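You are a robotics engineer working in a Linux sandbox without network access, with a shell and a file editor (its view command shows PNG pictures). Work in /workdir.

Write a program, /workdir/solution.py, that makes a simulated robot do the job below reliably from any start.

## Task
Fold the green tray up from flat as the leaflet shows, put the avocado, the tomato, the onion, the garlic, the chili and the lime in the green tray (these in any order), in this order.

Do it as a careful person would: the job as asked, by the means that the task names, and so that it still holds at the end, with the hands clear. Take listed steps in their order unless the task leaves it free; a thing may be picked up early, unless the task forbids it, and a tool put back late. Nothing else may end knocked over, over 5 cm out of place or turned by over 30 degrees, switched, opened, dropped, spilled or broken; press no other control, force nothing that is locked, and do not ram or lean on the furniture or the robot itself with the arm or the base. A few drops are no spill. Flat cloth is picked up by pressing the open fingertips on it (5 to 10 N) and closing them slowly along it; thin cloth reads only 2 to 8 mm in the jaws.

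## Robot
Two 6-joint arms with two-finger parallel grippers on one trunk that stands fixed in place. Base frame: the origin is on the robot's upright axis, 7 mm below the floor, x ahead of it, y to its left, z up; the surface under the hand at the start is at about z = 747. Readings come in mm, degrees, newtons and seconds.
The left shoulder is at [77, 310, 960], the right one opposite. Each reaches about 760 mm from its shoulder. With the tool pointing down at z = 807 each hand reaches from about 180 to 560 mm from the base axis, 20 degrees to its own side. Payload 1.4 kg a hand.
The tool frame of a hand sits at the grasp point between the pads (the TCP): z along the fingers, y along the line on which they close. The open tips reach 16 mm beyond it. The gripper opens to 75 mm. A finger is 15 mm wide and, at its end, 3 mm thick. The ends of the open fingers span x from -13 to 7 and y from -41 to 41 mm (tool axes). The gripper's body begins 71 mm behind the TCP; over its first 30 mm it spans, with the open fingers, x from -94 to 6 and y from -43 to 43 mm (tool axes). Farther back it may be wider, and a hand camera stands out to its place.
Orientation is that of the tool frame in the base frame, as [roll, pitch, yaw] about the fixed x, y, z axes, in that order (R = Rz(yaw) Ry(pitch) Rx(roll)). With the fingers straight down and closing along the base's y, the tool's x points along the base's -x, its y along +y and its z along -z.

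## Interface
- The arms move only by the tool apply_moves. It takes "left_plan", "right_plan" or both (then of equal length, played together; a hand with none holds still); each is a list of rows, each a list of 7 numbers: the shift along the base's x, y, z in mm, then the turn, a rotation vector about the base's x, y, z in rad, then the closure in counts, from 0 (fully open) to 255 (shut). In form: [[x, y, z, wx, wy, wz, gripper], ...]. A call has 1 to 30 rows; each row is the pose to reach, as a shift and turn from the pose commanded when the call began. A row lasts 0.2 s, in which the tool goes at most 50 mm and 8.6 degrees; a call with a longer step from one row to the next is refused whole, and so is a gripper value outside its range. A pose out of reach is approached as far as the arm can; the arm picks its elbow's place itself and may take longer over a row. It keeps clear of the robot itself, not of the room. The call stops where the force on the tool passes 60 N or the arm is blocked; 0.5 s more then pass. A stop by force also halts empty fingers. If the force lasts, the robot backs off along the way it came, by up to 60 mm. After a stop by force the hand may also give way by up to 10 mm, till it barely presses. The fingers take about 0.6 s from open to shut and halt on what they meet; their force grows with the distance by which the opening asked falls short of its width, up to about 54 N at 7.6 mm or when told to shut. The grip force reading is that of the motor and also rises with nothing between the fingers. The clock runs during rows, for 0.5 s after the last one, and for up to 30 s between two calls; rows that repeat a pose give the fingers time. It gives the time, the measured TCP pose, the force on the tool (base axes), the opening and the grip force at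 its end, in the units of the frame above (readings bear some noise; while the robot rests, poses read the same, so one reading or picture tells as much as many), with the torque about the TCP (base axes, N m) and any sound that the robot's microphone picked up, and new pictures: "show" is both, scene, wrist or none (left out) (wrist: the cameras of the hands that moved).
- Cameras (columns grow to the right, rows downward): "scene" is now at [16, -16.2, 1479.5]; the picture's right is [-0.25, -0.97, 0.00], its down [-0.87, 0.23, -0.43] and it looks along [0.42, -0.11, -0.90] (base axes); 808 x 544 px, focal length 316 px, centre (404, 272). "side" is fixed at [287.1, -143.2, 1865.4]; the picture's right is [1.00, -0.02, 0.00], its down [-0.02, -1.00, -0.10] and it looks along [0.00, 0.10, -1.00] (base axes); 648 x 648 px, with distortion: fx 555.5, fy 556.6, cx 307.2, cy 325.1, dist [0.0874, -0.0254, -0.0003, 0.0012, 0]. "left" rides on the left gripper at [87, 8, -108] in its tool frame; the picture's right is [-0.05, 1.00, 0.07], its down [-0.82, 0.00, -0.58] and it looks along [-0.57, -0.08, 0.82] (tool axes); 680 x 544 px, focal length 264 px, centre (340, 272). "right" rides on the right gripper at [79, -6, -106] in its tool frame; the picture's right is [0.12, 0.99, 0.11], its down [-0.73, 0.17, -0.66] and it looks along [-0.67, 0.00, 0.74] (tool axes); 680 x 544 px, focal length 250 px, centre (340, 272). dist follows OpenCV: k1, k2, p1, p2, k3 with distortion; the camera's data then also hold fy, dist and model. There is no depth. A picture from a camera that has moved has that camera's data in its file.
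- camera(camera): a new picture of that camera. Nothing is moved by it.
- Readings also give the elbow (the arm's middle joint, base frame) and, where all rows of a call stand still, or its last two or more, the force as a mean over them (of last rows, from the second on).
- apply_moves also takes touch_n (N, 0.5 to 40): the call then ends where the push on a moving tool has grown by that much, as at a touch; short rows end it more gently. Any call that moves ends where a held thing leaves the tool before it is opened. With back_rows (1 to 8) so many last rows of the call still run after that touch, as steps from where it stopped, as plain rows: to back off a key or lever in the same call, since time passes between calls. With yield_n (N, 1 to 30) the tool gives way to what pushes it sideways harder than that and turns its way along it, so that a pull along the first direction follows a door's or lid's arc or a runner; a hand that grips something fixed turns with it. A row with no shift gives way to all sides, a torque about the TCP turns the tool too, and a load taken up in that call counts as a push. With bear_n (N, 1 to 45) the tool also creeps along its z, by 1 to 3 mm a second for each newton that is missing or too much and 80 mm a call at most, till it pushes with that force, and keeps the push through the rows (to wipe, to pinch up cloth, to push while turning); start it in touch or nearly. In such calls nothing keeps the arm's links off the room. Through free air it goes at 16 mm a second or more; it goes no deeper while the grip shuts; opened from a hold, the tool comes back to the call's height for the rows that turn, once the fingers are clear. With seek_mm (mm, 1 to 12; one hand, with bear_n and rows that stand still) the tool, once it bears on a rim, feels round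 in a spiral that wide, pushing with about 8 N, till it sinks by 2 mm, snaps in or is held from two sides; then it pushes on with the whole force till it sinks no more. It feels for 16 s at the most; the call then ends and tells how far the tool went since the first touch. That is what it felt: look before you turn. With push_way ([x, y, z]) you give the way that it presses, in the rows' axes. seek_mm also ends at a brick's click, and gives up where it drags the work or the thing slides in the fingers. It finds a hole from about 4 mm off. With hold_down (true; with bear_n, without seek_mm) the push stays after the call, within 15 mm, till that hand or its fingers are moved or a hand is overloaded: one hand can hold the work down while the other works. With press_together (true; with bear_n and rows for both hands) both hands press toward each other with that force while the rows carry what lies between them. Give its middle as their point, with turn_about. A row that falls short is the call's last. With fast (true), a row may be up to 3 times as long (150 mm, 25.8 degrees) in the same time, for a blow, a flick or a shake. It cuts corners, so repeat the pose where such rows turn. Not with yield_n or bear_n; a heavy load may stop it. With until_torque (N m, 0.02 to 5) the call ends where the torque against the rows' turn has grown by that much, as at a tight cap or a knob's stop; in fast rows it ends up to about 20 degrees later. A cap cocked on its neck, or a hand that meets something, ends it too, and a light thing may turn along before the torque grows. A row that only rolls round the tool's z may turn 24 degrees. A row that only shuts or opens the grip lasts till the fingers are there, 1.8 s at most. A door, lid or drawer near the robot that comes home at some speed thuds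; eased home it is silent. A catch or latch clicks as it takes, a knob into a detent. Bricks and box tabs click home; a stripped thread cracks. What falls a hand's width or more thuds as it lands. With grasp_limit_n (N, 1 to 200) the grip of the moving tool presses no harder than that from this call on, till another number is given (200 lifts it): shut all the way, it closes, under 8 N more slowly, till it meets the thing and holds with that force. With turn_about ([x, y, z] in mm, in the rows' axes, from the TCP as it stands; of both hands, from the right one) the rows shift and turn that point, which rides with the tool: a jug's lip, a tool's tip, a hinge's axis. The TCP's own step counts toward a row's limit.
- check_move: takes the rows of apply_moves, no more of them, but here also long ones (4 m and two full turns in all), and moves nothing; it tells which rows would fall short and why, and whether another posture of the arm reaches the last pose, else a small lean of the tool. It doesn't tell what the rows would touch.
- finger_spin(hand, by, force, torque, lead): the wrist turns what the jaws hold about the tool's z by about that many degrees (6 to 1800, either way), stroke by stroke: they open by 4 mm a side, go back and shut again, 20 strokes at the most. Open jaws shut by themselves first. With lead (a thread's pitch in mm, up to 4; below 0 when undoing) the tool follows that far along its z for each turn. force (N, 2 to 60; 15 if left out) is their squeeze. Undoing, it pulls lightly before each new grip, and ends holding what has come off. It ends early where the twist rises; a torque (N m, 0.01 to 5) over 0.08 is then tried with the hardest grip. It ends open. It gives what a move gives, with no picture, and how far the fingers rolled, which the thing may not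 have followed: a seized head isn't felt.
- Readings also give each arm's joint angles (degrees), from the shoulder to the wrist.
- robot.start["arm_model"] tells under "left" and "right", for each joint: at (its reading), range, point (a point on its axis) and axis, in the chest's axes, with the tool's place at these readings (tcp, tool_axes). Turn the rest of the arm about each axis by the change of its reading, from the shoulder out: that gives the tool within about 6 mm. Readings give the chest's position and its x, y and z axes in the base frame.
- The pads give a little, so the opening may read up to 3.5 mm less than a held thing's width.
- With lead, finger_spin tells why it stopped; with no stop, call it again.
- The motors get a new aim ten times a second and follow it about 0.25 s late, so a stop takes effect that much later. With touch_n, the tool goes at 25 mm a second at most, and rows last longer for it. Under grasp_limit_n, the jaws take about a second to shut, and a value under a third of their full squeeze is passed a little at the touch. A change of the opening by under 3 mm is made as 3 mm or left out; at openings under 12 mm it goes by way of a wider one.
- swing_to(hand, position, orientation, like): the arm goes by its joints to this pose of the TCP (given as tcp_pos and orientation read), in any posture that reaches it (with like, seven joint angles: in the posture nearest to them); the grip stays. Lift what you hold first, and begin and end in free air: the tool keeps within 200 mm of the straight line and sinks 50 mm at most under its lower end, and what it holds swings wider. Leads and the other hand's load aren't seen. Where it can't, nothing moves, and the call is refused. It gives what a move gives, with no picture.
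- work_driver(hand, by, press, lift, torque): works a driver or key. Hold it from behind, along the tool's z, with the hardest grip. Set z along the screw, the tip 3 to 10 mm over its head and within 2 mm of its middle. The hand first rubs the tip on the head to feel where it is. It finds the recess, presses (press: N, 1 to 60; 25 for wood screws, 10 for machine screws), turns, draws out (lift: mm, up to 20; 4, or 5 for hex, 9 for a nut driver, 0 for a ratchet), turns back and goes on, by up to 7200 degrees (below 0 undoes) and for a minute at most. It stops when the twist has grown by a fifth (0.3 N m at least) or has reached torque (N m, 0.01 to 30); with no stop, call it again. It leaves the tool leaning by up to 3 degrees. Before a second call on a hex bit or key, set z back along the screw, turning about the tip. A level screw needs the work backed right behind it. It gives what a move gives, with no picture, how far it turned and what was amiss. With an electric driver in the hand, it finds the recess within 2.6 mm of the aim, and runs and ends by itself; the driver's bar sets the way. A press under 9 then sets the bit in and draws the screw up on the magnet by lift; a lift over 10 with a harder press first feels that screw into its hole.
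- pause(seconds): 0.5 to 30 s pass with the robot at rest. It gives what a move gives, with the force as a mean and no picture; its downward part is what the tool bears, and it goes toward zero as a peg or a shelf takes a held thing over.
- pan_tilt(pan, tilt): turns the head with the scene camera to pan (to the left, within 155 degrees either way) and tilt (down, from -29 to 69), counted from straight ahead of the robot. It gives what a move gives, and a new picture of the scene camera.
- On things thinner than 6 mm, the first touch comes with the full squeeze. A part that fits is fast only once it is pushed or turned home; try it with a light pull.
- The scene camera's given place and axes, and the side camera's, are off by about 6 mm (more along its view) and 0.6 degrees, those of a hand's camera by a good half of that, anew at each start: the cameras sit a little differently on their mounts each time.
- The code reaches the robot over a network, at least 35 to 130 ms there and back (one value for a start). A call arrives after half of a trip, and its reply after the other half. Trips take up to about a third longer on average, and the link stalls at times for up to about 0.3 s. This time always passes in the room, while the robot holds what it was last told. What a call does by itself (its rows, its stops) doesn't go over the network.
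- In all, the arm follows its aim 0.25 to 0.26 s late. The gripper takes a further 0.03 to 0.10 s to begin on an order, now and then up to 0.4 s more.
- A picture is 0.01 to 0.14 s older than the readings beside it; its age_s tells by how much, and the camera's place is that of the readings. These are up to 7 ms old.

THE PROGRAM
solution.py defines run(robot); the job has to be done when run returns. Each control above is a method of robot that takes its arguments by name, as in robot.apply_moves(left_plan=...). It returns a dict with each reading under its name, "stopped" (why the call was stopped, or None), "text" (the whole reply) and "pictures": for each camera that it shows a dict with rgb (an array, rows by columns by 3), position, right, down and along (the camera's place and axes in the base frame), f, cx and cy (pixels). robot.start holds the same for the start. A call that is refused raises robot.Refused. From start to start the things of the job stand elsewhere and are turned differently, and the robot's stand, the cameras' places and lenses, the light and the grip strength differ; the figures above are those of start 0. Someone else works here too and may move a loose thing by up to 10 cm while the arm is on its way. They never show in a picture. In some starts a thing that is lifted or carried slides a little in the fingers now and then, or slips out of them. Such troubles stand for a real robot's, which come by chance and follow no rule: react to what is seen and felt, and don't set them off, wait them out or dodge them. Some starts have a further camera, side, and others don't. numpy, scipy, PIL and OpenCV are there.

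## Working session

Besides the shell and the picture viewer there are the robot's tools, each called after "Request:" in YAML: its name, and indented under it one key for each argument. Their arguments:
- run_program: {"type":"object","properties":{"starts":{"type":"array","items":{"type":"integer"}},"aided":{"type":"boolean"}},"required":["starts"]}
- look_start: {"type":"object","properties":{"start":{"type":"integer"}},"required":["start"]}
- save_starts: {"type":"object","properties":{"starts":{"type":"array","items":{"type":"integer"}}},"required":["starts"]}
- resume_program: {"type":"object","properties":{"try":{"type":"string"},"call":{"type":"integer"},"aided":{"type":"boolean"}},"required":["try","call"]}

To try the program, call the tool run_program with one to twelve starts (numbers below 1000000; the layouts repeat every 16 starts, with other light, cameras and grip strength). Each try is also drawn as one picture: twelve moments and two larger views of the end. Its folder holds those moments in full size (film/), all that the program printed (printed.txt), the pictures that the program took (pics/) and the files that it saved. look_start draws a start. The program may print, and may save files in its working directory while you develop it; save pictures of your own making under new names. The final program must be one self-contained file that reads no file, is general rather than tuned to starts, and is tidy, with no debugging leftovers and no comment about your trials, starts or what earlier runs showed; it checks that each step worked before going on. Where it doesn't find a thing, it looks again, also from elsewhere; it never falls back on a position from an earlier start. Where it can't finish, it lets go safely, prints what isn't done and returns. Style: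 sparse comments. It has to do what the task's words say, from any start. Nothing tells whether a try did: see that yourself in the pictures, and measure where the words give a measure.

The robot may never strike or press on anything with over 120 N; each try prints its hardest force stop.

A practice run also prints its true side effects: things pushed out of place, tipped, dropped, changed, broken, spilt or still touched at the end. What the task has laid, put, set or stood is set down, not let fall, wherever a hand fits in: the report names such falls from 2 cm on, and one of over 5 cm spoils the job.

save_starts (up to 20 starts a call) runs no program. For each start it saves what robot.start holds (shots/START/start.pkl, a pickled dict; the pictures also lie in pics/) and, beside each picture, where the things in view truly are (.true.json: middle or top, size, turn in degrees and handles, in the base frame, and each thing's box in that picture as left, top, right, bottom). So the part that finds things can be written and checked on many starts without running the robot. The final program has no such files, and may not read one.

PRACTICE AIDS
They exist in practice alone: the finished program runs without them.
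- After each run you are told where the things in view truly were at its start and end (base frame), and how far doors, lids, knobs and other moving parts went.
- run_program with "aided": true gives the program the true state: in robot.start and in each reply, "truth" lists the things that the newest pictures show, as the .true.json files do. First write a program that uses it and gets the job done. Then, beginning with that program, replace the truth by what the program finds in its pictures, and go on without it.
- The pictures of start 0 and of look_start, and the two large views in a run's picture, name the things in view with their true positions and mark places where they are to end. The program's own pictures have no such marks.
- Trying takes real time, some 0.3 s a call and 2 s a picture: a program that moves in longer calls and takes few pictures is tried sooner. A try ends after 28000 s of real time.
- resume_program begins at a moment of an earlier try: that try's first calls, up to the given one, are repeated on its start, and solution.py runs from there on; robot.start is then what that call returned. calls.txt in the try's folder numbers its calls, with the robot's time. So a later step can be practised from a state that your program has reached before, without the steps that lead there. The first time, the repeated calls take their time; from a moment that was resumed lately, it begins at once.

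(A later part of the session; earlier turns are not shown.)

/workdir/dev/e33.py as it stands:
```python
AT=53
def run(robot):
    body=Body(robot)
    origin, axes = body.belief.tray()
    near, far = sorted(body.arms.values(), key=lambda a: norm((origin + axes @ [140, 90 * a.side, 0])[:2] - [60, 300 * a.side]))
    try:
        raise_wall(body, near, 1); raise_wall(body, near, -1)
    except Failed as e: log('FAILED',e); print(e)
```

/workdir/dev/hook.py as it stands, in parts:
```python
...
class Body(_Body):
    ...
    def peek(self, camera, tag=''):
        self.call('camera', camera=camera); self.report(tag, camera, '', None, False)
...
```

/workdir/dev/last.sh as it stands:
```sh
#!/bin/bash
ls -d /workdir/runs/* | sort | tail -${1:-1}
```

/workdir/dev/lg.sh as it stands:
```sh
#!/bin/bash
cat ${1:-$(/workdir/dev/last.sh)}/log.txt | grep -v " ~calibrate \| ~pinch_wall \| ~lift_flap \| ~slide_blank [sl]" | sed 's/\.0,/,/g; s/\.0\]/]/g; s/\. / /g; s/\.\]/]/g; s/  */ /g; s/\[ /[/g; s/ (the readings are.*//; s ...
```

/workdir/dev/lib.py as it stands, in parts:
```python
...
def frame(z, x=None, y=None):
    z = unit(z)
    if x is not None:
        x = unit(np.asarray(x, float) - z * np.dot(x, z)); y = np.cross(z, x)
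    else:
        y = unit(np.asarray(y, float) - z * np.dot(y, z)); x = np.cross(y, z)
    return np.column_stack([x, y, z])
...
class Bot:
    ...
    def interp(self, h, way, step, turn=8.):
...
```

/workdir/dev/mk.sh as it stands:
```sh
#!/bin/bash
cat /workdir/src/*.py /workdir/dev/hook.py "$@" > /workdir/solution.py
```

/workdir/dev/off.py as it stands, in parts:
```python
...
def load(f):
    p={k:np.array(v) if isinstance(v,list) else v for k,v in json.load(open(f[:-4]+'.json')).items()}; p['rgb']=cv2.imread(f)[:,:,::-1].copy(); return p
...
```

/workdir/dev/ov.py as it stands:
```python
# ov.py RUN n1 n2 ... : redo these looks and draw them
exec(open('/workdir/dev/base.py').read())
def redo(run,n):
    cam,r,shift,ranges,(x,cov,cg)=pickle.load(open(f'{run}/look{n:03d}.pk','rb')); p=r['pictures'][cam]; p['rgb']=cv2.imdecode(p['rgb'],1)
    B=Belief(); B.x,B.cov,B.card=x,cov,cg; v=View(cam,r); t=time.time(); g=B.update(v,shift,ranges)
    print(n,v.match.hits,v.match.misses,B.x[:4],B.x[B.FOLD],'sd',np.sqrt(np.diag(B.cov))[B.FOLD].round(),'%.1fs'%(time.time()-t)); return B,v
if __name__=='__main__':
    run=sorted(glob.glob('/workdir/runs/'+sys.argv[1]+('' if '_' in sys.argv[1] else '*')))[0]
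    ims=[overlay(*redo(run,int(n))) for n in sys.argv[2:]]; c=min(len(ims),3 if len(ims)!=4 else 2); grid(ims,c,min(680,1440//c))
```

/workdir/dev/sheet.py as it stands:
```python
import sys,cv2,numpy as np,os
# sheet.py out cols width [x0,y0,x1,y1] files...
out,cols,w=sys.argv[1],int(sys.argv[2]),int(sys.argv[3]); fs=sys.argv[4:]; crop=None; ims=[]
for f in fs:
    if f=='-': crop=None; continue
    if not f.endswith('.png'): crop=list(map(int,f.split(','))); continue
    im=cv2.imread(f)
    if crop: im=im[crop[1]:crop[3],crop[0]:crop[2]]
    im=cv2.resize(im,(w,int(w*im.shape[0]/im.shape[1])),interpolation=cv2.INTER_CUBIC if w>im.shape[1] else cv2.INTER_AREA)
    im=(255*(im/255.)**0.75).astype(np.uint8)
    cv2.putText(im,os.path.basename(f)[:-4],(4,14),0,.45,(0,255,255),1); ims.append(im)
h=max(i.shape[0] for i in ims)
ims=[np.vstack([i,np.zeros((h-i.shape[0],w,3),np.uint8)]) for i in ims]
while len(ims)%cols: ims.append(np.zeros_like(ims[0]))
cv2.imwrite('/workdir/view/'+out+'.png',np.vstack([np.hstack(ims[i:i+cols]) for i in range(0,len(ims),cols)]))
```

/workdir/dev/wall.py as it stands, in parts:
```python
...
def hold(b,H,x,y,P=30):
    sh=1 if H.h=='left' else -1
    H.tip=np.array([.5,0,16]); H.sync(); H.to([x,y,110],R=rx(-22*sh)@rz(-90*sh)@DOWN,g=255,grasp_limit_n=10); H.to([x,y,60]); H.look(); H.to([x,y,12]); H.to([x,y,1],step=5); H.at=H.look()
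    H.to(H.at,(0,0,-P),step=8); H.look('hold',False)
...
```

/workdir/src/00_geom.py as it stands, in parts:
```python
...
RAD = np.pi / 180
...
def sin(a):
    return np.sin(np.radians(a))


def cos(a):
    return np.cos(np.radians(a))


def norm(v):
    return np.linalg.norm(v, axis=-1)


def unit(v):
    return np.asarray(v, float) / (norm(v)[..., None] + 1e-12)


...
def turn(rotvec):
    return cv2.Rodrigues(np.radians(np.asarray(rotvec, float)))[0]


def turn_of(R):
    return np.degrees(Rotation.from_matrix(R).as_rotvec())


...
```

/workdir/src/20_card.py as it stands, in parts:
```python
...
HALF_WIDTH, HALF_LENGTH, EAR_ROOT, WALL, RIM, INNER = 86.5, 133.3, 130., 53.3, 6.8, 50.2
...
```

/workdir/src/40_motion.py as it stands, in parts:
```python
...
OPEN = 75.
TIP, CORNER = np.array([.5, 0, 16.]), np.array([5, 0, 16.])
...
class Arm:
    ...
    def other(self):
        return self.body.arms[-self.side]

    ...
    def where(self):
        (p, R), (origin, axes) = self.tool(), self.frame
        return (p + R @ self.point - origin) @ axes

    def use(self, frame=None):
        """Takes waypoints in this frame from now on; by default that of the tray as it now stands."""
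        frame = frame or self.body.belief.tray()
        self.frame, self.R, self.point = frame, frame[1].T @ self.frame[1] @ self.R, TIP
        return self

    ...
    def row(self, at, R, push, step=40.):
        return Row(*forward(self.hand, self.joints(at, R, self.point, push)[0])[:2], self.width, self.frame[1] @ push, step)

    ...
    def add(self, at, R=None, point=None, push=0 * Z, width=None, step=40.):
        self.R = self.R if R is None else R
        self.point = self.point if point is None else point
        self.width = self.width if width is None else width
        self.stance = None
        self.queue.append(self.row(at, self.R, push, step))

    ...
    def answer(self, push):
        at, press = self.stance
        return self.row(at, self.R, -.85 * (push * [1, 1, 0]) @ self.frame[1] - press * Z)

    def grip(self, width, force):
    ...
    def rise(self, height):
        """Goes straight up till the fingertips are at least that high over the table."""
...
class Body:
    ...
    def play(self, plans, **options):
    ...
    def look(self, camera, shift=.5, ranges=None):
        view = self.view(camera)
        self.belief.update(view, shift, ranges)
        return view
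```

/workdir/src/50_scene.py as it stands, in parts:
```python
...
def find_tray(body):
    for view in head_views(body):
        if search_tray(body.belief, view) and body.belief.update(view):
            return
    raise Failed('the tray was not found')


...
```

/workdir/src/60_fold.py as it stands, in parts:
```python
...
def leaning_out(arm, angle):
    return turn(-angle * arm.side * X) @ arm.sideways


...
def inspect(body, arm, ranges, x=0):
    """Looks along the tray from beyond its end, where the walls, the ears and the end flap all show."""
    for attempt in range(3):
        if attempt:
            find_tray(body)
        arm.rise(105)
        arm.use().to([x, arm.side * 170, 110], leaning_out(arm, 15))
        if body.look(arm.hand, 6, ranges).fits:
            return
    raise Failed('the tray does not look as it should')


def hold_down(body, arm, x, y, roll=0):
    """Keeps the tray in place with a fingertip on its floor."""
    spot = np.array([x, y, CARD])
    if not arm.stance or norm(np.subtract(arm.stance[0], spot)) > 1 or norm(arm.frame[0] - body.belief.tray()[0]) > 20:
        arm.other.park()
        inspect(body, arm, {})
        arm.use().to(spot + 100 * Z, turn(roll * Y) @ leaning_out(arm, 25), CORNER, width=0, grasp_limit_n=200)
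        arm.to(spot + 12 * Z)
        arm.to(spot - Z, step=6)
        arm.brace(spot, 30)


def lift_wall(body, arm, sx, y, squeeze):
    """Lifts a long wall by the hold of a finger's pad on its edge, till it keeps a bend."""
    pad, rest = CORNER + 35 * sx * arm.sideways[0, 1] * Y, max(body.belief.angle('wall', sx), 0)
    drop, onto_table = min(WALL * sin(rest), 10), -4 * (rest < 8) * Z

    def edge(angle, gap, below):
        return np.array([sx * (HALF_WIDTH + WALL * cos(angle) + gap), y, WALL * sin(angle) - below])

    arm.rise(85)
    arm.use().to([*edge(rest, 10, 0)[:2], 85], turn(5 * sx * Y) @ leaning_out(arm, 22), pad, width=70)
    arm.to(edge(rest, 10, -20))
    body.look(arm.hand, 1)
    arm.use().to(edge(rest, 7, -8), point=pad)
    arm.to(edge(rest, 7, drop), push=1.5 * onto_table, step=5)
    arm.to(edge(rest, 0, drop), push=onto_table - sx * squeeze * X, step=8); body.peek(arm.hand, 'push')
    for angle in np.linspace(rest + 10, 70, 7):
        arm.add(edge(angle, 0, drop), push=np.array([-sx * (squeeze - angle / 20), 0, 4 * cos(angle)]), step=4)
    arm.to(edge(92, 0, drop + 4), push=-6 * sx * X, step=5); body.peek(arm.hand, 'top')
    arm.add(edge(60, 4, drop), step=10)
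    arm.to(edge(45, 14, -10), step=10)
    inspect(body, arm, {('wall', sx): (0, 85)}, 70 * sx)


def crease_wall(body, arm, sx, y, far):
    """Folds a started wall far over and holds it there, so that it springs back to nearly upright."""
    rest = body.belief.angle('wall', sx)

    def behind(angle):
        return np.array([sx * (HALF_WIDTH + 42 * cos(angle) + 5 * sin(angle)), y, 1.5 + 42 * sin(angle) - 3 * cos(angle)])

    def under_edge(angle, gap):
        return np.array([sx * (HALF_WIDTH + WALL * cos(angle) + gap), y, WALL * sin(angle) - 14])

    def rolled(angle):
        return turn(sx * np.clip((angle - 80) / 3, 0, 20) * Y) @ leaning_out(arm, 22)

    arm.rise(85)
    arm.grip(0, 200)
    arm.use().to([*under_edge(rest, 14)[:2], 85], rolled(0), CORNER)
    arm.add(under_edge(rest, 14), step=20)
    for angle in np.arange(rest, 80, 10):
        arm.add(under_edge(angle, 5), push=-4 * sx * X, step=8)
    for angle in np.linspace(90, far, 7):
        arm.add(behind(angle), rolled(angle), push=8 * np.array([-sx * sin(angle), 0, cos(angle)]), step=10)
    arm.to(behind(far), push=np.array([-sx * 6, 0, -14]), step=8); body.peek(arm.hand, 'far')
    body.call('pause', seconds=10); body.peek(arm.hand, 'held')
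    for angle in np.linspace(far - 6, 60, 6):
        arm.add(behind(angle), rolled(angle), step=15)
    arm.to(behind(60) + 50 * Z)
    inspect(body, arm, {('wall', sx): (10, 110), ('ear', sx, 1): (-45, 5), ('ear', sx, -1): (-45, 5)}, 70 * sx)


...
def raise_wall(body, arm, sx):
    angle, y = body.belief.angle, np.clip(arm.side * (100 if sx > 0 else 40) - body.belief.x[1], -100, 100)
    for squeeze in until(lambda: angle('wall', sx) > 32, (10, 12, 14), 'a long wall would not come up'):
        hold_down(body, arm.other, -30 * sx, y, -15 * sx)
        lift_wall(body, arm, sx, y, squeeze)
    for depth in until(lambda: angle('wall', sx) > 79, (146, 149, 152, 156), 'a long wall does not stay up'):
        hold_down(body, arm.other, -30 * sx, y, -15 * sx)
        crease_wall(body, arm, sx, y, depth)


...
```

```bash
cd /workdir && python3 - <<'EOF'
p='/workdir/src/60_fold.py'; s=open(p).read()
a=s.index("def lift_wall"); b=s.index("def crease_wall")
s=s[:a]+'''def lift_wall(body, arm, sx, y, squeeze):
    """Lifts a long wall by the hold of a finger's pad on its edge, till it keeps a bend."""
    rest = max(body.belief.angle('wall', sx), 0)
    drop, onto_table = min(WALL * sin(rest), 10), -4 * (rest < 8)

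    def edge(angle, gap, below, push=(0, 0), step=40.):
        width = np.interp(angle, (30, 60), (70, 36))
        arm.add([sx * (HALF_WIDTH + WALL * cos(angle) + gap), y, WALL * sin(angle) - below], turn(5 * sx * Y) @ leaning_out(arm, 22),
                CORNER + width / 2 * sx * arm.sideways[0, 1] * Y, np.array([-sx * push[0], 0, push[1]]), width, step)
        return arm

    arm.rise(85)
    arm.use()
    edge(rest, 10, -75).run()
    edge(rest, 10, -20).run()
    body.look(arm.hand, 1)
    arm.use()
    edge(rest, 7, -8).run()
    edge(rest, 7, drop, (0, 1.5 * onto_table), 5).run()
    edge(rest, 0, drop, (squeeze, onto_table), 8).run(); body.peek(arm.hand, 'push')
    for angle in np.linspace(rest + 10, 70, 7):
        edge(angle, 0, drop, (squeeze * (1 - angle / 180), 4 * cos(angle)), 4)
    edge(92, 0, drop + 4, (6, 0), 5).run(); body.peek(arm.hand, 'top')
    edge(60, 4, drop, step=10)
    edge(60, 10, -20, step=10).run()
    inspect(body, arm, {('wall', sx): (0, 85)}, 20 * sx)


'''+s[b:]
s=s.replace("(-45, 5)}, 70 * sx)","(-45, 5)}, 20 * sx)")
s=s.replace("hold_down(body, arm.other, -30 * sx, y, -15 * sx)","hold_down(body, arm.other, 10 - 40 * sx, y, -17 * sx)")
s=s.replace("(146, 149, 152, 156)","(144, 147, 150, 154)")
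open(p,'w').write(s)
EOF
sed -i 's/raise_wall(body, near, 1); raise_wall(body, near, -1)/raise_wall(body, near, -1); raise_wall(body, near, 1); tuck_ears(body, near); close_end(body, far); close_end(body, near)/' dev/e33.py; dev/mk.sh dev/e33.py
```

```text
(no output)
```

Request:
resume_program:
  try: "058_start16"
  call: 53
  aided: true

```text
start 16: the program ran to its end; ended at 228 s after 88 calls; force stops 0; side effects: none; picture: runs/062_start16/film.png
truly, at the start (base frame, mm): green tray middle [370.0, -15.0, 748.0], turned -85.0 degrees; avocado middle [597.0, 242.0, 775.0], turned 74.0 degrees; green tray inside top [374.0, -14.0, 750.0], turned -85.0 degrees; tomato middle [350.0, -342.0, 767.0], turned -90.0 degrees; onion middle [455.0, -477.0, 772.0], turned -125.0 degrees; garlic middle [223.0, -307.0, 768.0], turned -151.0 degrees; chili middle [387.0, 342.0, 758.0], turned -102.0 degrees; lime middle [492.0, 311.0, 770.0], turned 25.0 degrees; green tray right front ear middle [272.0, -192.0, 748.0], turned to 0.0 degrees (shut 90.0, open 0.0); green tray right outer wall middle [383.0, -174.0, 748.0], turned to 0.0 degrees (shut 90.0, open 0.0); green tray right wall top middle [385.0, -204.0, 748.0], turned to 0.0 degrees (shut 90.0, open 0.0); green tray front wall middle [257.0, -24.0, 748.0], turned to 0.0 degrees (shut 90.0, open 0.0); green tray right inner wall middle [388.0, -233.0, 748.0], turned to 0.0 degrees (shut 90.0, open 0.0); green tray right back ear middle [495.0, -174.0, 748.0], turned to 0.0 degrees (shut 90.0, open 0.0); green tray back wall middle [482.0, -5.0, 748.0], turned to 0.0 degrees (shut 90.0, open 0.0); green tray left inner wall middle [352.0, 204.0, 748.0], turned to 0.0 degrees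 (shut 90.0, open 0.0)
truly, at the end (base frame, mm): green tray middle [372.0, -9.0, 748.0], turned -93.0 degrees; avocado middle [597.0, 242.0, 775.0], turned 74.0 degrees; green tray inside top [376.0, -10.0, 750.0], turned -93.0 degrees; tomato middle [350.0, -342.0, 767.0], turned -90.0 degrees; onion middle [455.0, -477.0, 772.0], turned -125.0 degrees; garlic middle [223.0, -307.0, 768.0], turned -151.0 degrees; chili middle [387.0, 342.0, 758.0], turned -102.0 degrees; lime middle [492.0, 311.0, 770.0], turned 25.0 degrees; green tray right outer wall middle [363.0, -169.0, 748.0], turned to 0.1 degrees (shut 90.0, open 0.0); green tray right wall top middle [361.0, -199.0, 748.0], turned to -0.1 degrees (shut 90.0, open 0.0); green tray right inner wall middle [360.0, -228.0, 749.0], turned to 0.0 degrees (shut 90.0, open 0.0); green tray right front ear middle [251.0, -172.0, 749.0], turned to 0.8 degrees (shut 90.0, open 0.0); green tray right back ear middle [474.0, -184.0, 749.0], turned to -0.0 degrees (shut 90.0, open 0.0); green tray front wall middle [259.0, -3.0, 748.0], turned to 0.0 degrees (shut 90.0, open 0.0); green tray back wall middle [485.0, -16.0, 749.0], turned to 0.5 degrees (shut 90.0, open 0.0); leaflet middle [654.0, -95.0, 880.0], turned -89.0 degrees
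truly, parts that move: green tray right front ear turns from 90 (shut) to 0 (open) degrees: 0 at the start, 0 to 1 on the way, 0.8 at the end; green tray right outer wall turns from 90 (shut) to 0 (open) degrees: 0 at the start, 0 to 0.1 on the way, 0.1 at the end; green tray right wall top turns from 90 (shut) to 0 (open) degrees: 0 at the start, -0.1 to 0 on the way, -0.1 at the end; green tray front wall turns from 90 (shut) to 0 (open) degrees: 0 at the start, 0 to 0.4 on the way, 0 at the end; green tray right inner wall turns from 90 (shut) to 0 (open) degrees: 0 at the start, 0 to 0 on the way, 0 at the end; green tray right back ear turns from 90 (shut) to 0 (open) degrees: 0 at the start, 0 to 0 on the way, -0 at the end; green tray back wall turns from 90 (shut) to 0 (open) degrees: 0 at the start, 0 to 0.5 on the way, 0.5 at the end; green tray left inner wall turns from 90 (shut) to 0 (open) degrees: 0 at the start, 0 to 0 on the way, 0 at the end
a long wall would not come up
```

```bash
cd /workdir && dev/lg.sh
```

```text
resumed /workdir/runs/061_start16/state2.pk 53
#55 hold_down l 418/6 T[383 -25 751 -5]
 #60 right hand OOR: row 12 (row 12:  the other arm; short by 10.0 mm and 2.0 degrees)
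#62 ~lift_wall r 192/23 T[385 -25 751 -5] tip[-148 -23 24] w70 F[0 0 0]
#66 push r tip[-142 -33 0] w71 F[-11 -2 0]
 #67 right hand OOR: row 20 (row 20:  the other arm; short by 6.0 mm and 0.0 degrees)
#68 top r tip[-66 -17 60] w37 F[-1 -1 0]
#72 lift_wall r 4/328 F42(0) T[385 -25 751 -5] tip[-21 -172 111] w37 F[-3 -2 0]
#81 lift_wall r 367/10 F-1(0) T[379 -19 750 -5] tip[-22 -171 110] w37 F[-1 -2 0]
#85 hold_down l 400/5 T[381 -19 750 -6] tip[-27 182 110] w0 F[0 -1 1]
 #90 right hand OOR: row 12 (row 12:  the other arm; short by 13.0 mm and 3.0 degrees)
#92 ~lift_wall r 183/24 T[380 -19 750 -6] tip[-149 -25 24] w70 F[1 0 1]
#96 push r tip[-147 -35 0] w71 F[-13 -1 1]
 #97 right hand OOR: row 20 (row 20:  the other arm; short by 4.0 mm and 0.0 degrees)
#98 top r tip[-63 -18 59] w37 F[-1 -1 0]
 #100 right hand OOR: row 1 (row 1:  the other arm; short by 35.0 mm and 0.0 degrees)
#102 lift_wall r 7/305 F42(0) T[380 -19 750 -6] tip[-21 -172 108] w37 F[-1 -1 -2]
#111 lift_wall r 364/10 F-1(0) T[376 -14 750 -5] tip[-20 -174 109] w37 F[-2 0 0]
#115 hold_down l 423/5 T[377 -14 750 -5]
 #120 right hand OOR: row 12 (row 12:  the other arm; short by 7.0 mm and 1.0 degrees)
#122 ~lift_wall r 199/25 T[377 -13 750 -5] tip[-149 -22 21] w70 F[0 0 1]
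#126 push r tip[-141 -31 -1] w71 F[-16 -3 6]
#128 top r tip[-57 -17 56] w36 F[-3 -2 1]
#132 lift_wall r 82/276 F42(0) T[377 -13 750 -5] tip[-18 -170 112] w36 F[-3 -1 0]
 #136 left hand OOR: row 4 (row 4: joint 4 at its end (1 is at the shoulder); short by 7.0 mm and 0.0 degrees)
#141 lift_wall r 367/11 F-1(0) T[373 -11 750 -3] tip[-19 -170 111] w36 F[-2 -1 0]
FAILED a long wall would not come up
```

```bash
cd /workdir && head -18 $(dev/last.sh)/moves.txt; python3 dev/ov.py 062 62 72
```

```text
#54 inspect l [  0 170 109] w0.0 g37 [-1  1  1]
#56 hold_down l [ 45 -11 101] w0.0 g36 [-3  2  0]
#57 hold_down l [ 51 -16  17] w0.0 g36 [ 4 -3 -1]
#58 hold_down l [ 50 -16   3] w0.0 g37 [ 0 -1  1]
#59 hold_down l [ 50 -15   2] w0.0 g37 [-1  0 28]
#60 lift_wall r [-148  -22   78] w70.2 g0 [-1 -2  0]
#61 lift_wall r [-146  -23   24] w70.2 g0 [0 0 0]
#63 lift_wall r [-144  -24   12] w70.2 g0 [ 0 -1  0]
#64 lift_wall r [-145  -30    1] w69.9 g0 [2 0 6]
#65 lift_wall l [ 49 -16   0] w0.0 g36 [ 7  1 27]
#65 lift_wall r [-142  -33    0] w71.1 g5 [-11  -2   0]
#67 lift_wall l [10  0  3] w0.0 g37 [ 1 -1 25]
#67 lift_wall r [-66 -17  60] w37.0 g0 [-1 -1  0]
#69 lift_wall l [17  1  3] w0.0 g36 [-2 -1 26]
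#69 lift_wall r [-133  -23   70] w37.0 g0 [ 1 -1 -2]
#70 rise r [261 -41 861] w37.0 g0 [ 0 -1 -1]
#71 inspect r [ -21 -172  111] w37.0 g0 [-3 -2  0]
#73 rise r [ 347 -195  879] w37.0 g0 [0 1 0]
62 192 23 [385.  -24.7 750.8  -5.2] [-0.3  0.2  0.3 -0.2  0.1  0.1 -0.3 -0.  -0.  -0.   0.1  0.1] sd [0. 0. 0. 0. 0. 0. 0. 0. 0. 0. 0. 0.] 0.2s
72 4 328 [385.  -24.7 750.8  -5.2] [-0.3  0.2  0.3 -0.2  0.1  0.1 42.5 -0.  -0.  -0.   0.1  0.1] sd [ 0.  0.  0.  0.  0.  0. 85.  0.  0.  0.  0.  0.] 1.5s
```

View /workdir/view/a.png

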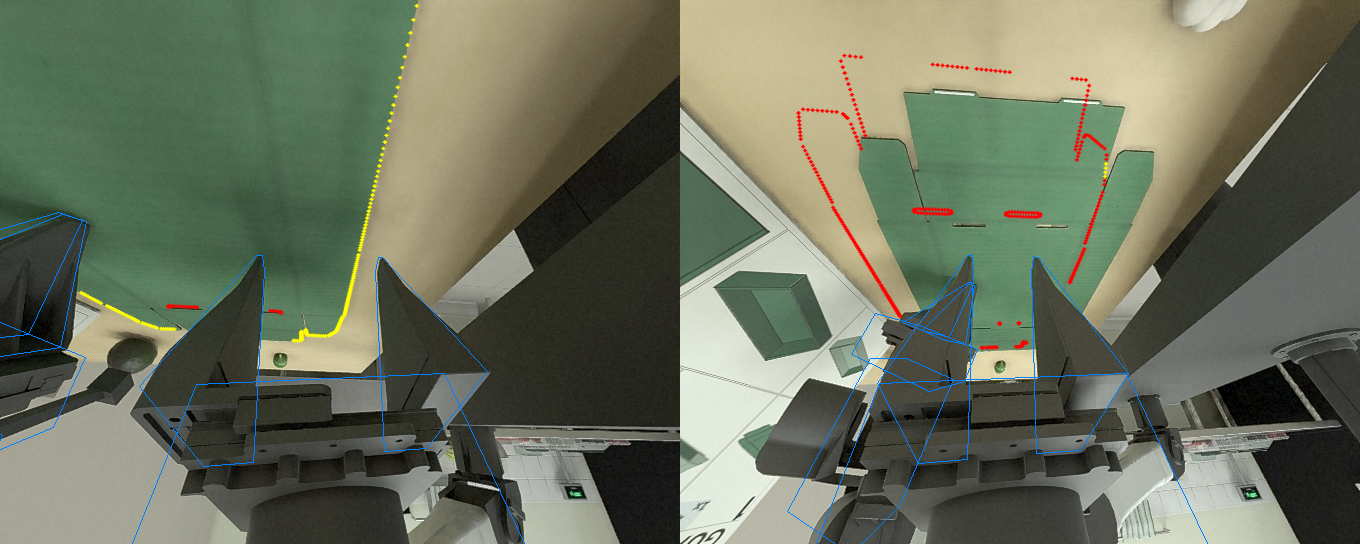

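```bash
cd /workdir && ls runs/062_start16/pics | grep right.png | head -8 | xargs; ls runs/061_start16/pics | grep right.png | xargs; python3 dev/sheet.py a 3 460 230,190,470,350 $(ls runs/062_start16/pics/*right.png | sed -n '2p;7p;12p') $(ls runs/061_start16/pics/*right.png | sed -n '2p;6p;16p')
```

```text
076_right.png 081_right.png 083_right.png 088_right.png 099_right.png 112_right.png 117_right.png 119_right.png
076_right.png 081_right.png 084_right.png 088_right.png 092_right.png 097_right.png 099_right.png 104_right.png 109_right.png 112_right.png 116_right.png 121_right.png 124_right.png 128_right.png 144_right.png 148_right.png 150_right.png 155_right.png 158_right.png 163_right.png 165_right.png 169_right.png 184_right.png 188_right.png 190_right.png 195_right.png
```

View /workdir/view/a.png

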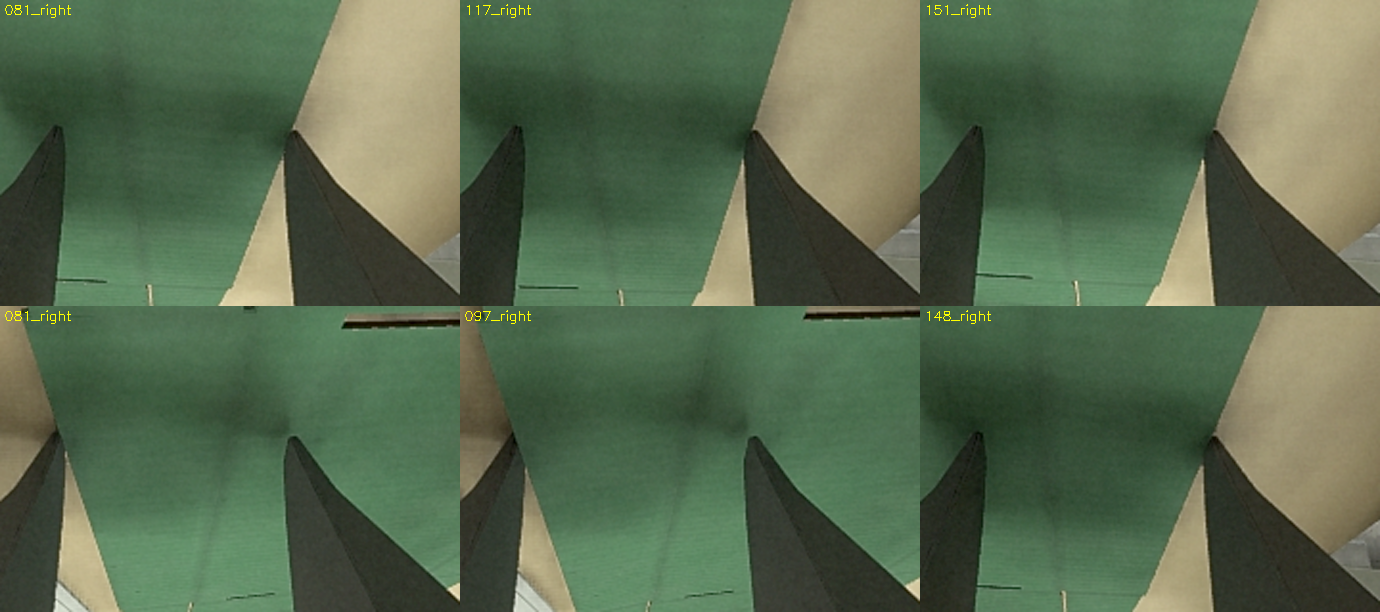

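```bash
cd /workdir && cat > dev/e34.py <<'EOF'
AT=53
def run(robot):
    body=Body(robot); B=body.belief; out=[]
    for sx,yaw,hx,hroll,hlean,llean,(w,lroll),off in itertools.product((-1,1),(0,10),(5,25),(8,20),(25,35),(22,35),((70,6),(45,9)),(0,25)):
        lift=body.arms[sx]; hold=lift.other; fr=np.array([390,0,B.x[2]]),turn(yaw*Z); y=lift.side*(20 if sx<0 else 80)
        lift.use(fr); hold.use(fr); hold.point=CORNER; hold.width=0; RH=turn(-sx*hroll*Y)@leaning_out(hold,hlean); spot=np.array([-sx*hx,y+hold.side*off,3.])
        H=[hold.row(spot+130*Z,RH,0*Z),hold.row(spot,RH,-30*Z)]; L=[lift.command]*2
        for a,gap,up,sq in [(0,10,70,0),(0,7,0,0)]+[(a,0,0,15*min(1,1.2-a/110)) for a in (0,20,35,50,65,90)]:
            lift.width=np.interp(a,(25,55),(w,30)); lift.point=CORNER+lift.width/2*sx*lift.sideways[0,1]*Y
            L.append(lift.row(np.array([sx*(HALF_WIDTH+WALL*cos(a)+gap),y,WALL*sin(a)+up]),turn(lroll*sx*Y)@leaning_out(lift,llean),-sx*sq*X)); H.append(hold.row(spot,RH,sx*max(sq-3,0)*X-30*Z))
        o={arm.hand+'_plan':[[*(r.p-arm.command.p),*(turn_of(r.R@arm.command.R.T)*RAD),255*(1-r.width/OPEN)] for r in rows] for arm,rows in ((lift,L),(hold,H))}
        t=robot.check_move(**o)['text']; out.append(((sx,yaw,hx,hroll,hlean,llean,w,off),t))
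    pickle.dump(out,open('scan.pk','wb'))
EOF
dev/mk.sh dev/e34.py
```

```text
(no output)
```

Request:
resume_program:
  try: "058_start16"
  call: 53

```text
start 16: the program ran to its end; ended at 113 s after 256 calls; force stops 0; side effects: none; picture: runs/063_start16/film.png
truly, at the start (base frame, mm): green tray middle [370.0, -15.0, 748.0], turned -85.0 degrees; avocado middle [597.0, 242.0, 775.0], turned 74.0 degrees; green tray inside top [374.0, -14.0, 750.0], turned -85.0 degrees; tomato middle [350.0, -342.0, 767.0], turned -90.0 degrees; onion middle [455.0, -477.0, 772.0], turned -125.0 degrees; garlic middle [223.0, -307.0, 768.0], turned -151.0 degrees; chili middle [387.0, 342.0, 758.0], turned -102.0 degrees; lime middle [492.0, 311.0, 770.0], turned 25.0 degrees; green tray right front ear middle [272.0, -192.0, 748.0], turned to 0.0 degrees (shut 90.0, open 0.0); green tray right outer wall middle [383.0, -174.0, 748.0], turned to 0.0 degrees (shut 90.0, open 0.0); green tray right wall top middle [385.0, -204.0, 748.0], turned to 0.0 degrees (shut 90.0, open 0.0); green tray front wall middle [257.0, -24.0, 748.0], turned to 0.0 degrees (shut 90.0, open 0.0); green tray right inner wall middle [388.0, -233.0, 748.0], turned to 0.0 degrees (shut 90.0, open 0.0); green tray right back ear middle [495.0, -174.0, 748.0], turned to 0.0 degrees (shut 90.0, open 0.0); green tray back wall middle [482.0, -5.0, 748.0], turned to 0.0 degrees (shut 90.0, open 0.0); green tray left inner wall middle [352.0, 204.0, 748.0], turned to 0.0 degrees (shut 90.0, open 0.0)
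truly, at the end (base frame, mm): green tray middle [383.0, -23.0, 748.0], turned -95.0 degrees; avocado middle [597.0, 242.0, 775.0], turned 74.0 degrees; green tray inside top [387.0, -23.0, 750.0], turned -95.0 degrees; tomato middle [350.0, -342.0, 767.0], turned -90.0 degrees; onion middle [455.0, -477.0, 772.0], turned -125.0 degrees; garlic middle [223.0, -307.0, 768.0], turned -151.0 degrees; chili middle [387.0, 342.0, 758.0], turned -102.0 degrees; lime middle [492.0, 311.0, 770.0], turned 25.0 degrees; green tray right inner wall middle [362.0, -241.0, 748.0], turned to 0.0 degrees (shut 90.0, open 0.0); green tray right wall top middle [365.0, -212.0, 748.0], turned to -0.1 degrees (shut 90.0, open 0.0); green tray right front ear middle [256.0, -181.0, 748.0], turned to 0.0 degrees (shut 90.0, open 0.0); green tray left inner wall middle [404.0, 196.0, 748.0], turned to 0.0 degrees (shut 90.0, open 0.0); green tray right outer wall middle [368.0, -182.0, 748.0], turned to 0.0 degrees (shut 90.0, open 0.0); green tray left front ear middle [288.0, 156.0, 748.0], turned to 0.0 degrees (shut 90.0, open 0.0); green tray left wall top middle [401.0, 166.0, 748.0], turned to -0.0 degrees (shut 90.0, open 0.0); green tray right back ear middle [478.0, -202.0, 748.0], turned to 0.0 degrees (shut 90.0, open 0.0)
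truly, parts that move: green tray right front ear turns from 90 (shut) to 0 (open) degrees: 0 at the start, 0 to 0 on the way, 0 at the end; green tray right outer wall turns from 90 (shut) to 0 (open) degrees: 0 at the start, 0 to 0 on the way, 0 at the end; green tray right wall top turns from 90 (shut) to 0 (open) degrees: 0 at the start, -0.1 to 0 on the way, -0.1 at the end; green tray front wall turns from 90 (shut) to 0 (open) degrees: 0 at the start, 0 to 0 on the way, 0 at the end; green tray right inner wall turns from 90 (shut) to 0 (open) degrees: 0 at the start, 0 to 0 on the way, 0 at the end; green tray right back ear turns from 90 (shut) to 0 (open) degrees: 0 at the start, 0 to 0 on the way, 0 at the end; green tray back wall turns from 90 (shut) to 0 (open) degrees: 0 at the start, 0 to 0 on the way, 0 at the end; green tray left inner wall turns from 90 (shut) to 0 (open) degrees: 0 at the start, 0 to 0 on the way, 0 at the end
```

```bash
cd /workdir && python3 -c "
import pickle,glob
o=pickle.load(open(sorted(glob.glob('runs/*/scan.pk'))[-1],'rb'))
for k,t in o[:2]+o[130:131]: print(k,t[:900])
"
```

```text
(-1, 0, 5, 8, 25, 22, 70, 0) left hand would fall short: row 5 (row 5: the arm would meet the other arm; short by 61.0 mm and 16.0 degrees; another posture of the arm reaches the last pose)
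right hand would fall short: row 3, 4, 5 (row 3: the arm would meet the other arm; short by 21.0 mm and 4.0 degrees; another posture of the arm reaches the last pose)
(-1, 0, 5, 8, 25, 22, 70, 25) left hand would fall short: row 5 (row 5: the arm would meet the other arm; short by 33.0 mm and 9.0 degrees; another posture of the arm reaches the last pose)
right hand would fall short: row 5 (row 5: the arm would meet the other arm; short by 60.0 mm and 15.0 degrees; another posture of the arm reaches the last pose)
(1, 0, 5, 8, 25, 22, 45, 0) left hand would fall short: row 6, 7, 8, 9, 10 (row 6: the arm would meet the other arm; short by 8.0 mm and 0.0 degrees; another posture of the arm reaches the last pose)
right hand would fall short: row 10 (row 10: the arm would meet the other arm; short by 11.0 mm and 2.0 degrees; another posture of the arm reaches the last pose)
```

```bash
cd /workdir && cat > dev/scan.py <<'EOF'
import pickle,glob,re,itertools
o=pickle.load(open(sorted(glob.glob('/workdir/runs/*/scan.pk'))[-1],'rb'))
def first(t):
    m=re.findall(r'(left|right) hand would fall short: .*?\(row (\d+): (.*?);',t)
    if not m: return ' ok '
    h,n,why=min(m,key=lambda x:int(x[1])); return '%2s%s%s'%(n,h[0],'A' if 'other arm' in why else 'B' if 'body' in why else 'J')
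for k,g in itertools.groupby(o,key=lambda x:x[0][:4]): print('%-16s'%str(k),*[first(t) for _,t in g])
print([k[4:] for k,_ in o[:16]])
EOF
python3 dev/scan.py
```

```text
(-1, 0, 5, 8)     3rA  5lA  5lA  5rA  5lA  5rA 10rA  ok   5lA  5lA  5lA  ok   5lA  ok   ok   ok 
(-1, 0, 5, 20)    6rA 10rA 10rA  ok   ok   ok   ok   ok  10rA  ok   ok   ok   ok   ok   ok   ok 
(-1, 0, 25, 8)    ok   5lA  7rA 10rA 10rA  ok   ok   ok   5lA  ok  10rA  ok   ok   ok   ok   ok 
(-1, 0, 25, 20)  10rA  ok   ok   ok   ok   ok   ok   ok   ok   ok   ok   ok   ok   ok   ok   ok 
(-1, 10, 5, 8)    3rA  5lA  5lA  5lA  5lA  ok  10rA  ok   5lA  ok   5lA  ok   ok   ok   ok   ok 
(-1, 10, 5, 20)   5lA  ok  10rA  ok   ok   ok   ok   ok   ok   ok   ok   ok   ok   ok   ok   ok 
(-1, 10, 25, 8)   5lA  5lA  5lA 10rA  ok   ok   ok   ok   5lA  ok   ok   ok   ok   ok   ok   ok 
(-1, 10, 25, 20)  ok   ok   ok   ok   ok   ok   ok   ok   ok   ok   ok   ok   ok   ok   ok   ok 
(1, 0, 5, 8)      5lA  5lA  6lA  6lA  6lA  6lA  6lA  6lA  5lA  6lA  6lA  6lA  5lA  7lA  6lA  ok 
(1, 0, 5, 20)     ok   ok   ok   ok   ok   ok   ok   ok   ok   ok   ok   ok   ok   ok   ok   ok 
(1, 0, 25, 8)     6lA  7lA 10lA 10lA  7lA  6lA 10lA 10lA  6lA  6lA  ok   ok   6lA  ok   ok   ok 
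(1, 0, 25, 20)    ok   ok   ok   ok   ok   ok   ok   ok   ok   ok   ok   ok   ok   ok   ok   ok 
(1, 10, 5, 8)     5lA  ok   6lA  6lA  6lA  6lA  6lA  6lA  6lA  6lA  6lA  6lA  5lA  ok   6lA  ok 
(1, 10, 5, 20)    ok   ok   ok   ok   ok   ok   ok   ok   ok   ok   ok   ok   ok   ok   ok   ok 
(1, 10, 25, 8)    6lA  7lA  ok   7lA  6lA  7lA  7lA  7lA  6lA  7lA  7lA  ok   6lA  ok   ok   ok 
(1, 10, 25, 20)   ok   ok   ok   ok   ok   ok   ok   ok   ok   ok   ok   ok   ok   ok   ok   ok 
[(25, 22, 70, 0), (25, 22, 70, 25), (25, 22, 45, 0), (25, 22, 45, 25), (25, 35, 70, 0), (25, 35, 70, 25), (25, 35, 45, 0), (25, 35, 45, 25), (35, 22, 70, 0), (35, 22, 70, 25), (35, 22, 45, 0), (35, 22, 45, 25), (35, 35, 70, 0), (35, 35, 70, 25), (35, 35, 45, 0), (35, 35, 45, 25)]
```

```bash
cd /workdir && python3 - <<'EOF'
p='/workdir/src/60_fold.py'; s=open(p).read()
s=s.replace("np.interp(angle, (30, 60), (70, 36))","np.interp(angle, (30, 60), (54, 30))").replace("turn(5 * sx * Y) @ leaning_out(arm, 22),","turn(8 * sx * Y) @ leaning_out(arm, 28),")
s=s.replace("0, 20) * Y) @ leaning_out(arm, 22)","0, 20) * Y) @ leaning_out(arm, 28)").replace("turn(roll * Y) @ leaning_out(arm, 25)","turn(roll * Y) @ leaning_out(arm, 27)")
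s=s.replace("(squeeze * (1 - angle / 180), 4 * cos(angle)), 4)","(np.interp(angle, (25, 70), (squeeze, 8)), np.interp(angle, (10, 45), (4, 0))), 3)")
s=s.replace("hold_down(body, arm.other, 10 - 40 * sx, y, -17 * sx)","hold_down(body, arm.other, -18 * sx, y, -22 * sx)")
s=s.replace("(10, 12, 14)","(14, 14, 17)")
s=s.replace('''    for attempt in range(3):
        if attempt:
            find_tray(body)
        arm.rise(105)
''','''    for attempt in range(3):
        if attempt:
            find_tray(body)
        arm.rise(105)
        arm.other.steady()
''')
open(p,'w').write(s)
p='/workdir/src/40_motion.py'; s=open(p).read()
s=s.replace('''        at, press = self.stance
        return self.row(at, self.R, -.85 * (push * [1, 1, 0]) @ self.frame[1] - press * Z)
''','''        (at, press), push = self.stance, push * [1, 1, 0] @ self.frame[1]
        return self.row(at, self.R, -max(norm(push) - 2, 0) * unit(push) - press * Z)

    def steady(self):
        """Draws what it presses on back to where that lay."""
        for force in (2, 3, 4.5, 6, 8) if self.stance else ():
            astray = self.frame[1] @ (self.where() - self.stance[0]) * [1, 1, 0]
            if norm(astray) < 9:
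                break
            self.body.play({self: [self.answer((2 + force * share) * unit(astray)) for share in (.5, 1, 1, 1, 1, .5, 0)]})
''')
open(p,'w').write(s)
EOF
sed -i 's/raise_wall(body, near, -1)/raise_wall(body, far, -1)/' dev/e33.py; dev/mk.sh dev/e33.py
```

```text
(no output)
```

Request:
resume_program:
  try: "058_start16"
  call: 53
  aided: true

```text
start 16: the program ran to its end; ended at 510 s after 233 calls; force stops 0; side effects: kit tray is still touched; picture: runs/064_start16/film.png
truly, at the start (base frame, mm): green tray middle [370.0, -15.0, 748.0], turned -85.0 degrees; avocado middle [597.0, 242.0, 775.0], turned 74.0 degrees; green tray inside top [374.0, -14.0, 750.0], turned -85.0 degrees; tomato middle [350.0, -342.0, 767.0], turned -90.0 degrees; onion middle [455.0, -477.0, 772.0], turned -125.0 degrees; garlic middle [223.0, -307.0, 768.0], turned -151.0 degrees; chili middle [387.0, 342.0, 758.0], turned -102.0 degrees; lime middle [492.0, 311.0, 770.0], turned 25.0 degrees; green tray right front ear middle [272.0, -192.0, 748.0], turned to 0.0 degrees (shut 90.0, open 0.0); green tray right outer wall middle [383.0, -174.0, 748.0], turned to 0.0 degrees (shut 90.0, open 0.0); green tray right wall top middle [385.0, -204.0, 748.0], turned to 0.0 degrees (shut 90.0, open 0.0); green tray front wall middle [257.0, -24.0, 748.0], turned to 0.0 degrees (shut 90.0, open 0.0); green tray right inner wall middle [388.0, -233.0, 748.0], turned to 0.0 degrees (shut 90.0, open 0.0); green tray right back ear middle [495.0, -174.0, 748.0], turned to 0.0 degrees (shut 90.0, open 0.0); green tray back wall middle [482.0, -5.0, 748.0], turned to 0.0 degrees (shut 90.0, open 0.0); green tray left inner wall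 middle [352.0, 204.0, 748.0], turned to 0.0 degrees (shut 90.0, open 0.0)
truly, at the end (base frame, mm): green tray middle [377.0, -5.0, 748.0], turned -91.0 degrees; avocado middle [597.0, 242.0, 775.0], turned 74.0 degrees; green tray inside top [381.0, -5.0, 750.0], turned -91.0 degrees; tomato middle [350.0, -342.0, 767.0], turned -90.0 degrees; onion middle [455.0, -477.0, 772.0], turned -125.0 degrees; garlic middle [223.0, -307.0, 768.0], turned -151.0 degrees; chili middle [387.0, 342.0, 758.0], turned -102.0 degrees; lime middle [492.0, 311.0, 770.0], turned 25.0 degrees; green tray left inner wall middle [380.0, 121.0, 776.0], turned to 98.3 degrees (shut 90.0, open 0.0); green tray right wall top middle [374.0, -135.0, 801.0], turned to 94.8 degrees (shut 90.0, open 0.0); green tray left outer wall middle [380.0, 128.0, 775.0], turned to 89.5 degrees (shut 90.0, open 0.0); green tray left wall top middle [380.0, 125.0, 802.0], turned to 80.8 degrees (shut 90.0, open 0.0); green tray left back ear middle [427.0, 124.0, 774.0], turned to 89.7 degrees (shut 90.0, open 0.0); green tray left front ear middle [332.0, 126.0, 774.0], turned to 89.7 degrees (shut 90.0, open 0.0); green tray right inner wall middle [374.0, -132.0, 775.0], turned to 84.4 degrees (shut 90.0, open 0.0); green tray right outer wall middle [373.0, -139.0, 775.0], turned to 89.5 degrees (shut 90.0, open 0.0)
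truly, parts that move: green tray right front ear turns from 90 (shut) to 0 (open) degrees: 0 at the start, -8 to 90 on the way, 89.7 at the end; green tray right outer wall turns from 90 (shut) to 0 (open) degrees: 0 at the start, 0 to 90.5 on the way, 89.5 at the end; green tray right wall top turns from 90 (shut) to 0 (open) degrees: 0 at the start, -0.2 to 100 on the way, 94.8 at the end; green tray front wall turns from 90 (shut) to 0 (open) degrees: 0 at the start, 0 to 143.2 on the way, 87.5 at the end; green tray right inner wall turns from 90 (shut) to 0 (open) degrees: 0 at the start, 0 to 111.2 on the way, 84.4 at the end; green tray right back ear turns from 90 (shut) to 0 (open) degrees: 0 at the start, -24 to 90 on the way, 89.7 at the end; green tray back wall turns from 90 (shut) to 0 (open) degrees: 0 at the start, 0 to 144.8 on the way, 87.6 at the end; green tray left inner wall turns from 90 (shut) to 0 (open) degrees: 0 at the start, 0 to 111.2 on the way, 98.3 at the end
```

```bash
cd /workdir && dev/lg.sh
```

```text
resumed /workdir/runs/063_start16/state2.pk 53
#55 hold_down r 408/2 T[384 -24 751 -5]
#62 ~lift_wall l 273/6 T[385 -23 751 -5] tip[-150 65 19] w54 F[0 0 2]
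#66 push l tip[-139 73 0] w55 F[-13 4 13]
#68 top l F(11) tip[-53 58 58] w31 F[-3 1 0]
#75 lift_wall l 324/15 F11(11) T[380 -24 751 -4] tip[-12 171 112] w31 F[-2 1 -1]
#78 ~lift_wall l 265/12 T[382 -23 752 -4] tip[-150 64 30] w54 F[-1 0 1]
#82 push l tip[-136 67 1] w55 F[-12 0 3]
#84 top l F(84) tip[-89 64 42] w31 F[-8 3 6]
#88 lift_wall l 312/20 F41(41) T[385 -25 752 -4] tip[-23 171 111] w30 F[-2 2 0]
#92 far l F(143) lf(-18) tip[-54 63 29] w0 F[-6 1 12]
#94 held l lf(-20) tip[-53 63 29] w0 F[-4 0 11]
#98 crease_wall l 301/4 F86(85) lf-9(-8) rf-20 T[386 -24 752 -4] tip[-22 169 110] w0 F[-1 0 -1]
#103 hold_down l 398/8 T[384 -24 752 -4]
#110 ~lift_wall r 237/20 rf-20(-8) T[383 -22 752 -3] tip[152 -78 23] w54 F[0 0 1]
#114 push r tip[149 -78 5] w56 F[17 -2 9]
#116 top r B(16) tip[51 -80 48] w30 F[4 1 0]
#120 lift_wall r 322/12 B16(16) rf-9(-8) T[392 -19 752 -2]
 #121 the left forearm leant on something, up to 4 N
#123 ~lift_wall r 238/16 T[389 -19 752 -2] tip[149 -78 35] w54 F[-6 -3 1]
#127 push r B(18) tip[136 -78 8] w55 F[11 -3 4]
#129 top r B(82) tip[92 -76 45] w31 F[8 -1 5]
#133 lift_wall r 303/6 B40(40) T[387 -18 752 -2] tip[23 -170 110] w30 F[2 1 -1]
#137 far r B(143) rb(-18) tip[61 -78 27] w0 F[8 0 14]
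#139 held r rb(-24) tip[59 -79 26] w0 F[5 1 12]
#143 crease_wall r 318/2 B87(86) lb-20 rb-11(-10) T[386 -18 752 -2] tip[21 -168 113] w0 F[3 2 1]
#150 hold_down l 381/9 lb-11(-10) T[383 -17 752 -3]
#156 tuck_ears r 371/1 rb-11 rf-8 T[382 -19 752 -3]
#162 fold_ear r 323/3 rb71(71) T[383 -19 752 -3]
#168 fold_ear r 273/5 rf70(71) T[383 -19 752 -3]
#173 hold_down r 271/3 T[379 -15 752 -2]
#179 tuck_ears l 375/5 lb-11 lf-9 T[380 -14 752 -3]
#185 fold_ear l 323/9 lb71(71) T[381 -14 752 -2]
#191 fold_ear l 277/7 lf71(71) T[379 -15 752 -3]
#201 lift_flap l 200/32 B83 Lo8 Lt3(-0) T[381 -15 752 -3]
 #208 stopped in row 2 (left hand): the held thing left the tool; the commanded pose is now the measured one
 #216 heard: click, click
#221 lock_tabs l 131/31 B86 lb88(90) Lo85(90) Lt53(81) Li67(98) lf88 T[380 -17 752 -1]
 #230 right hand OOR: row 4 (row 4:  the other arm; short by 7.0 mm and 0.0 degrees)
#234 hold_down l 210/5 B88(88) Lo89(90) Lt90(81) Li90(98) F87(88) lf90(90) T[382 -15 752 -2]
#240 tuck_ears r 265/6 rb71(71) Lt90(81) Li90(98) rf70(71) T[379 -9 752 -1]
#250 lift_flap r 208/14 Lt90(81) Li90(98) Ro-0 Rt1 T[379 -8 751 -1]
#260 lift_flap r 206/13 Lt90(81) Li90(98) Ro12 Rt10(8) T[379 -8 751 -1]
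 #274 heard: click, click
#279 lock_tabs r 143/6 rb88 Lo92(90) Lt90(81) Li90(98) rf88 Ro87(90) Rt41(81) Ri48(98) T[379 -3 751 -1]
```

```bash
cd /workdir && awk '{n=substr($1,2)+0} (n>=204&&n<=229)||(n>=242&&n<=249)||(n>=270)' runs/064_start16/moves.txt | sed 's/  */ /g; s/\[ /[/g' | cut -c1-70
```

```text
#204 roll_over l [-1 93 61] w49.9 g0 [-2 1 4]
#204 roll_over r [0 -87 1] w0.0 g41 [-1 0 27]
#205 roll_over l [0 93 50] w49.9 g0 [-1 0 4]
#206 roll_over l [0 94 42] w44.9 g0 [0 0 5]
#207 roll_over l [0 99 37] w35.9 g0 [1 0 7]
#208 roll_over l [-2 106 30] w28.3 g2 [-1 0 2]
#209 roll_over l [-1 108 28] w27.8 g0 [-1 0 7]
#210 roll_over l [-1 102 21] w32.9 g0 [-1 0 4]
#211 roll_over l [0 102 12] w33.1 g1 [1 0 6]
#212 lock_tabs l [0 120 12] w32.9 g1 [3 -1 4]
#213 lock_tabs l [0 129 12] w8.7 g20 [3 -1 6]
#214 rock l [3 132 11] w8.5 g54 [-2 2 2]
#215 lock_tabs l [3 131 12] w9.2 g14 [2 0 5]
#216 rock l [-3 132 10] w9.2 g10 [-2 2 11]
#217 lock_tabs l [-3 133 10] w9.2 g11 [-3 2 6]
#218 lock_tabs l [0 131 7] w40.2 g0 [-1 1 1]
#219 lock_tabs l [2 132 107] w40.2 g0 [-1 0 0]
#220 inspect l [-2 168 112] w40.2 g0 [3 -1 0]
#222 lock_tabs l [-2 126 83] w25.3 g0 [-1 2 0]
#223 lock_tabs l [-2 127 62] w0.0 g27 [-2 0 1]
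#224 lock_tabs l [-4 123 55] w0.0 g28 [-1 1 1]
#225 lock_tabs l [-5 119 49] w0.0 g28 [0 1 1]
#226 lock_tabs l [-7 115 42] w0.0 g27 [0 1 0]
#227 lock_tabs l [-1 126 59] w0.0 g27 [2 -2 -1]
#228 lock_tabs l [-4 125 90] w0.0 g28 [0 0 -2]
#229 rise r [22 -60 21] w0.0 g40 [0 1 0]
#242 lift_flap r [1 -253 25] w36.1 g0 [-1 -1 0]
#244 lift_flap r [1 -250 9] w36.1 g0 [0 0 1]
#245 lift_flap r [1 -250 1] w36.1 g0 [1 -1 7]
#246 lift_flap l [-2 84 3] w0.0 g27 [1 3 26]
#246 lift_flap r [2 -188 81] w36.1 g0 [0 0 -2]
#247 lift_flap l [-3 84 3] w0.0 g28 [0 0 27]
#247 lift_flap r [0 -250 43] w36.1 g0 [1 0 1]
#248 rise r [373 -240 856] w36.1 g0 [-3 0 -1]
#249 inspect r [0 -171 110] w36.1 g0 [2 0 0]
#270 lock_tabs r [0 -116 13] w33.1 g1 [-1 -1 4]
#271 lock_tabs r [1 -122 15] w8.5 g54 [3 5 6]
#272 rock r [1 -130 13] w8.5 g54 [-4 -2 4]
#273 lock_tabs r [2 -130 13] w9.0 g14 [-2 -1 2]
#274 rock r [-1 -129 13] w9.2 g11 [-1 -1 14]
#275 lock_tabs r [-1 -130 11] w9.2 g12 [-2 -1 7]
#276 lock_tabs r [-1 -130 8] w40.2 g0 [-1 0 1]
#277 lock_tabs r [-1 -129 108] w40.2 g0 [1 0 -1]
#278 inspect r [0 -170 109] w40.2 g0 [2 1 0]
#280 lock_tabs r [0 -127 80] w27.1 g0 [-3 -3 1]
#281 lock_tabs r [0 -127 59] w0.9 g0 [1 0 -1]
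#282 lock_tabs r [1 -126 59] w0.9 g0 [1 2 13]
#283 lock_tabs r [0 -126 58] w0.9 g0 [0 0 19]
#284 lock_tabs r [-1 -127 57] w0.9 g0 [1 2 27]
#285 lock_tabs r [0 -128 56] w0.9 g0 [0 2 -1]
#286 lock_tabs r [-1 -128 88] w0.9 g0 [0 1 -1]
```

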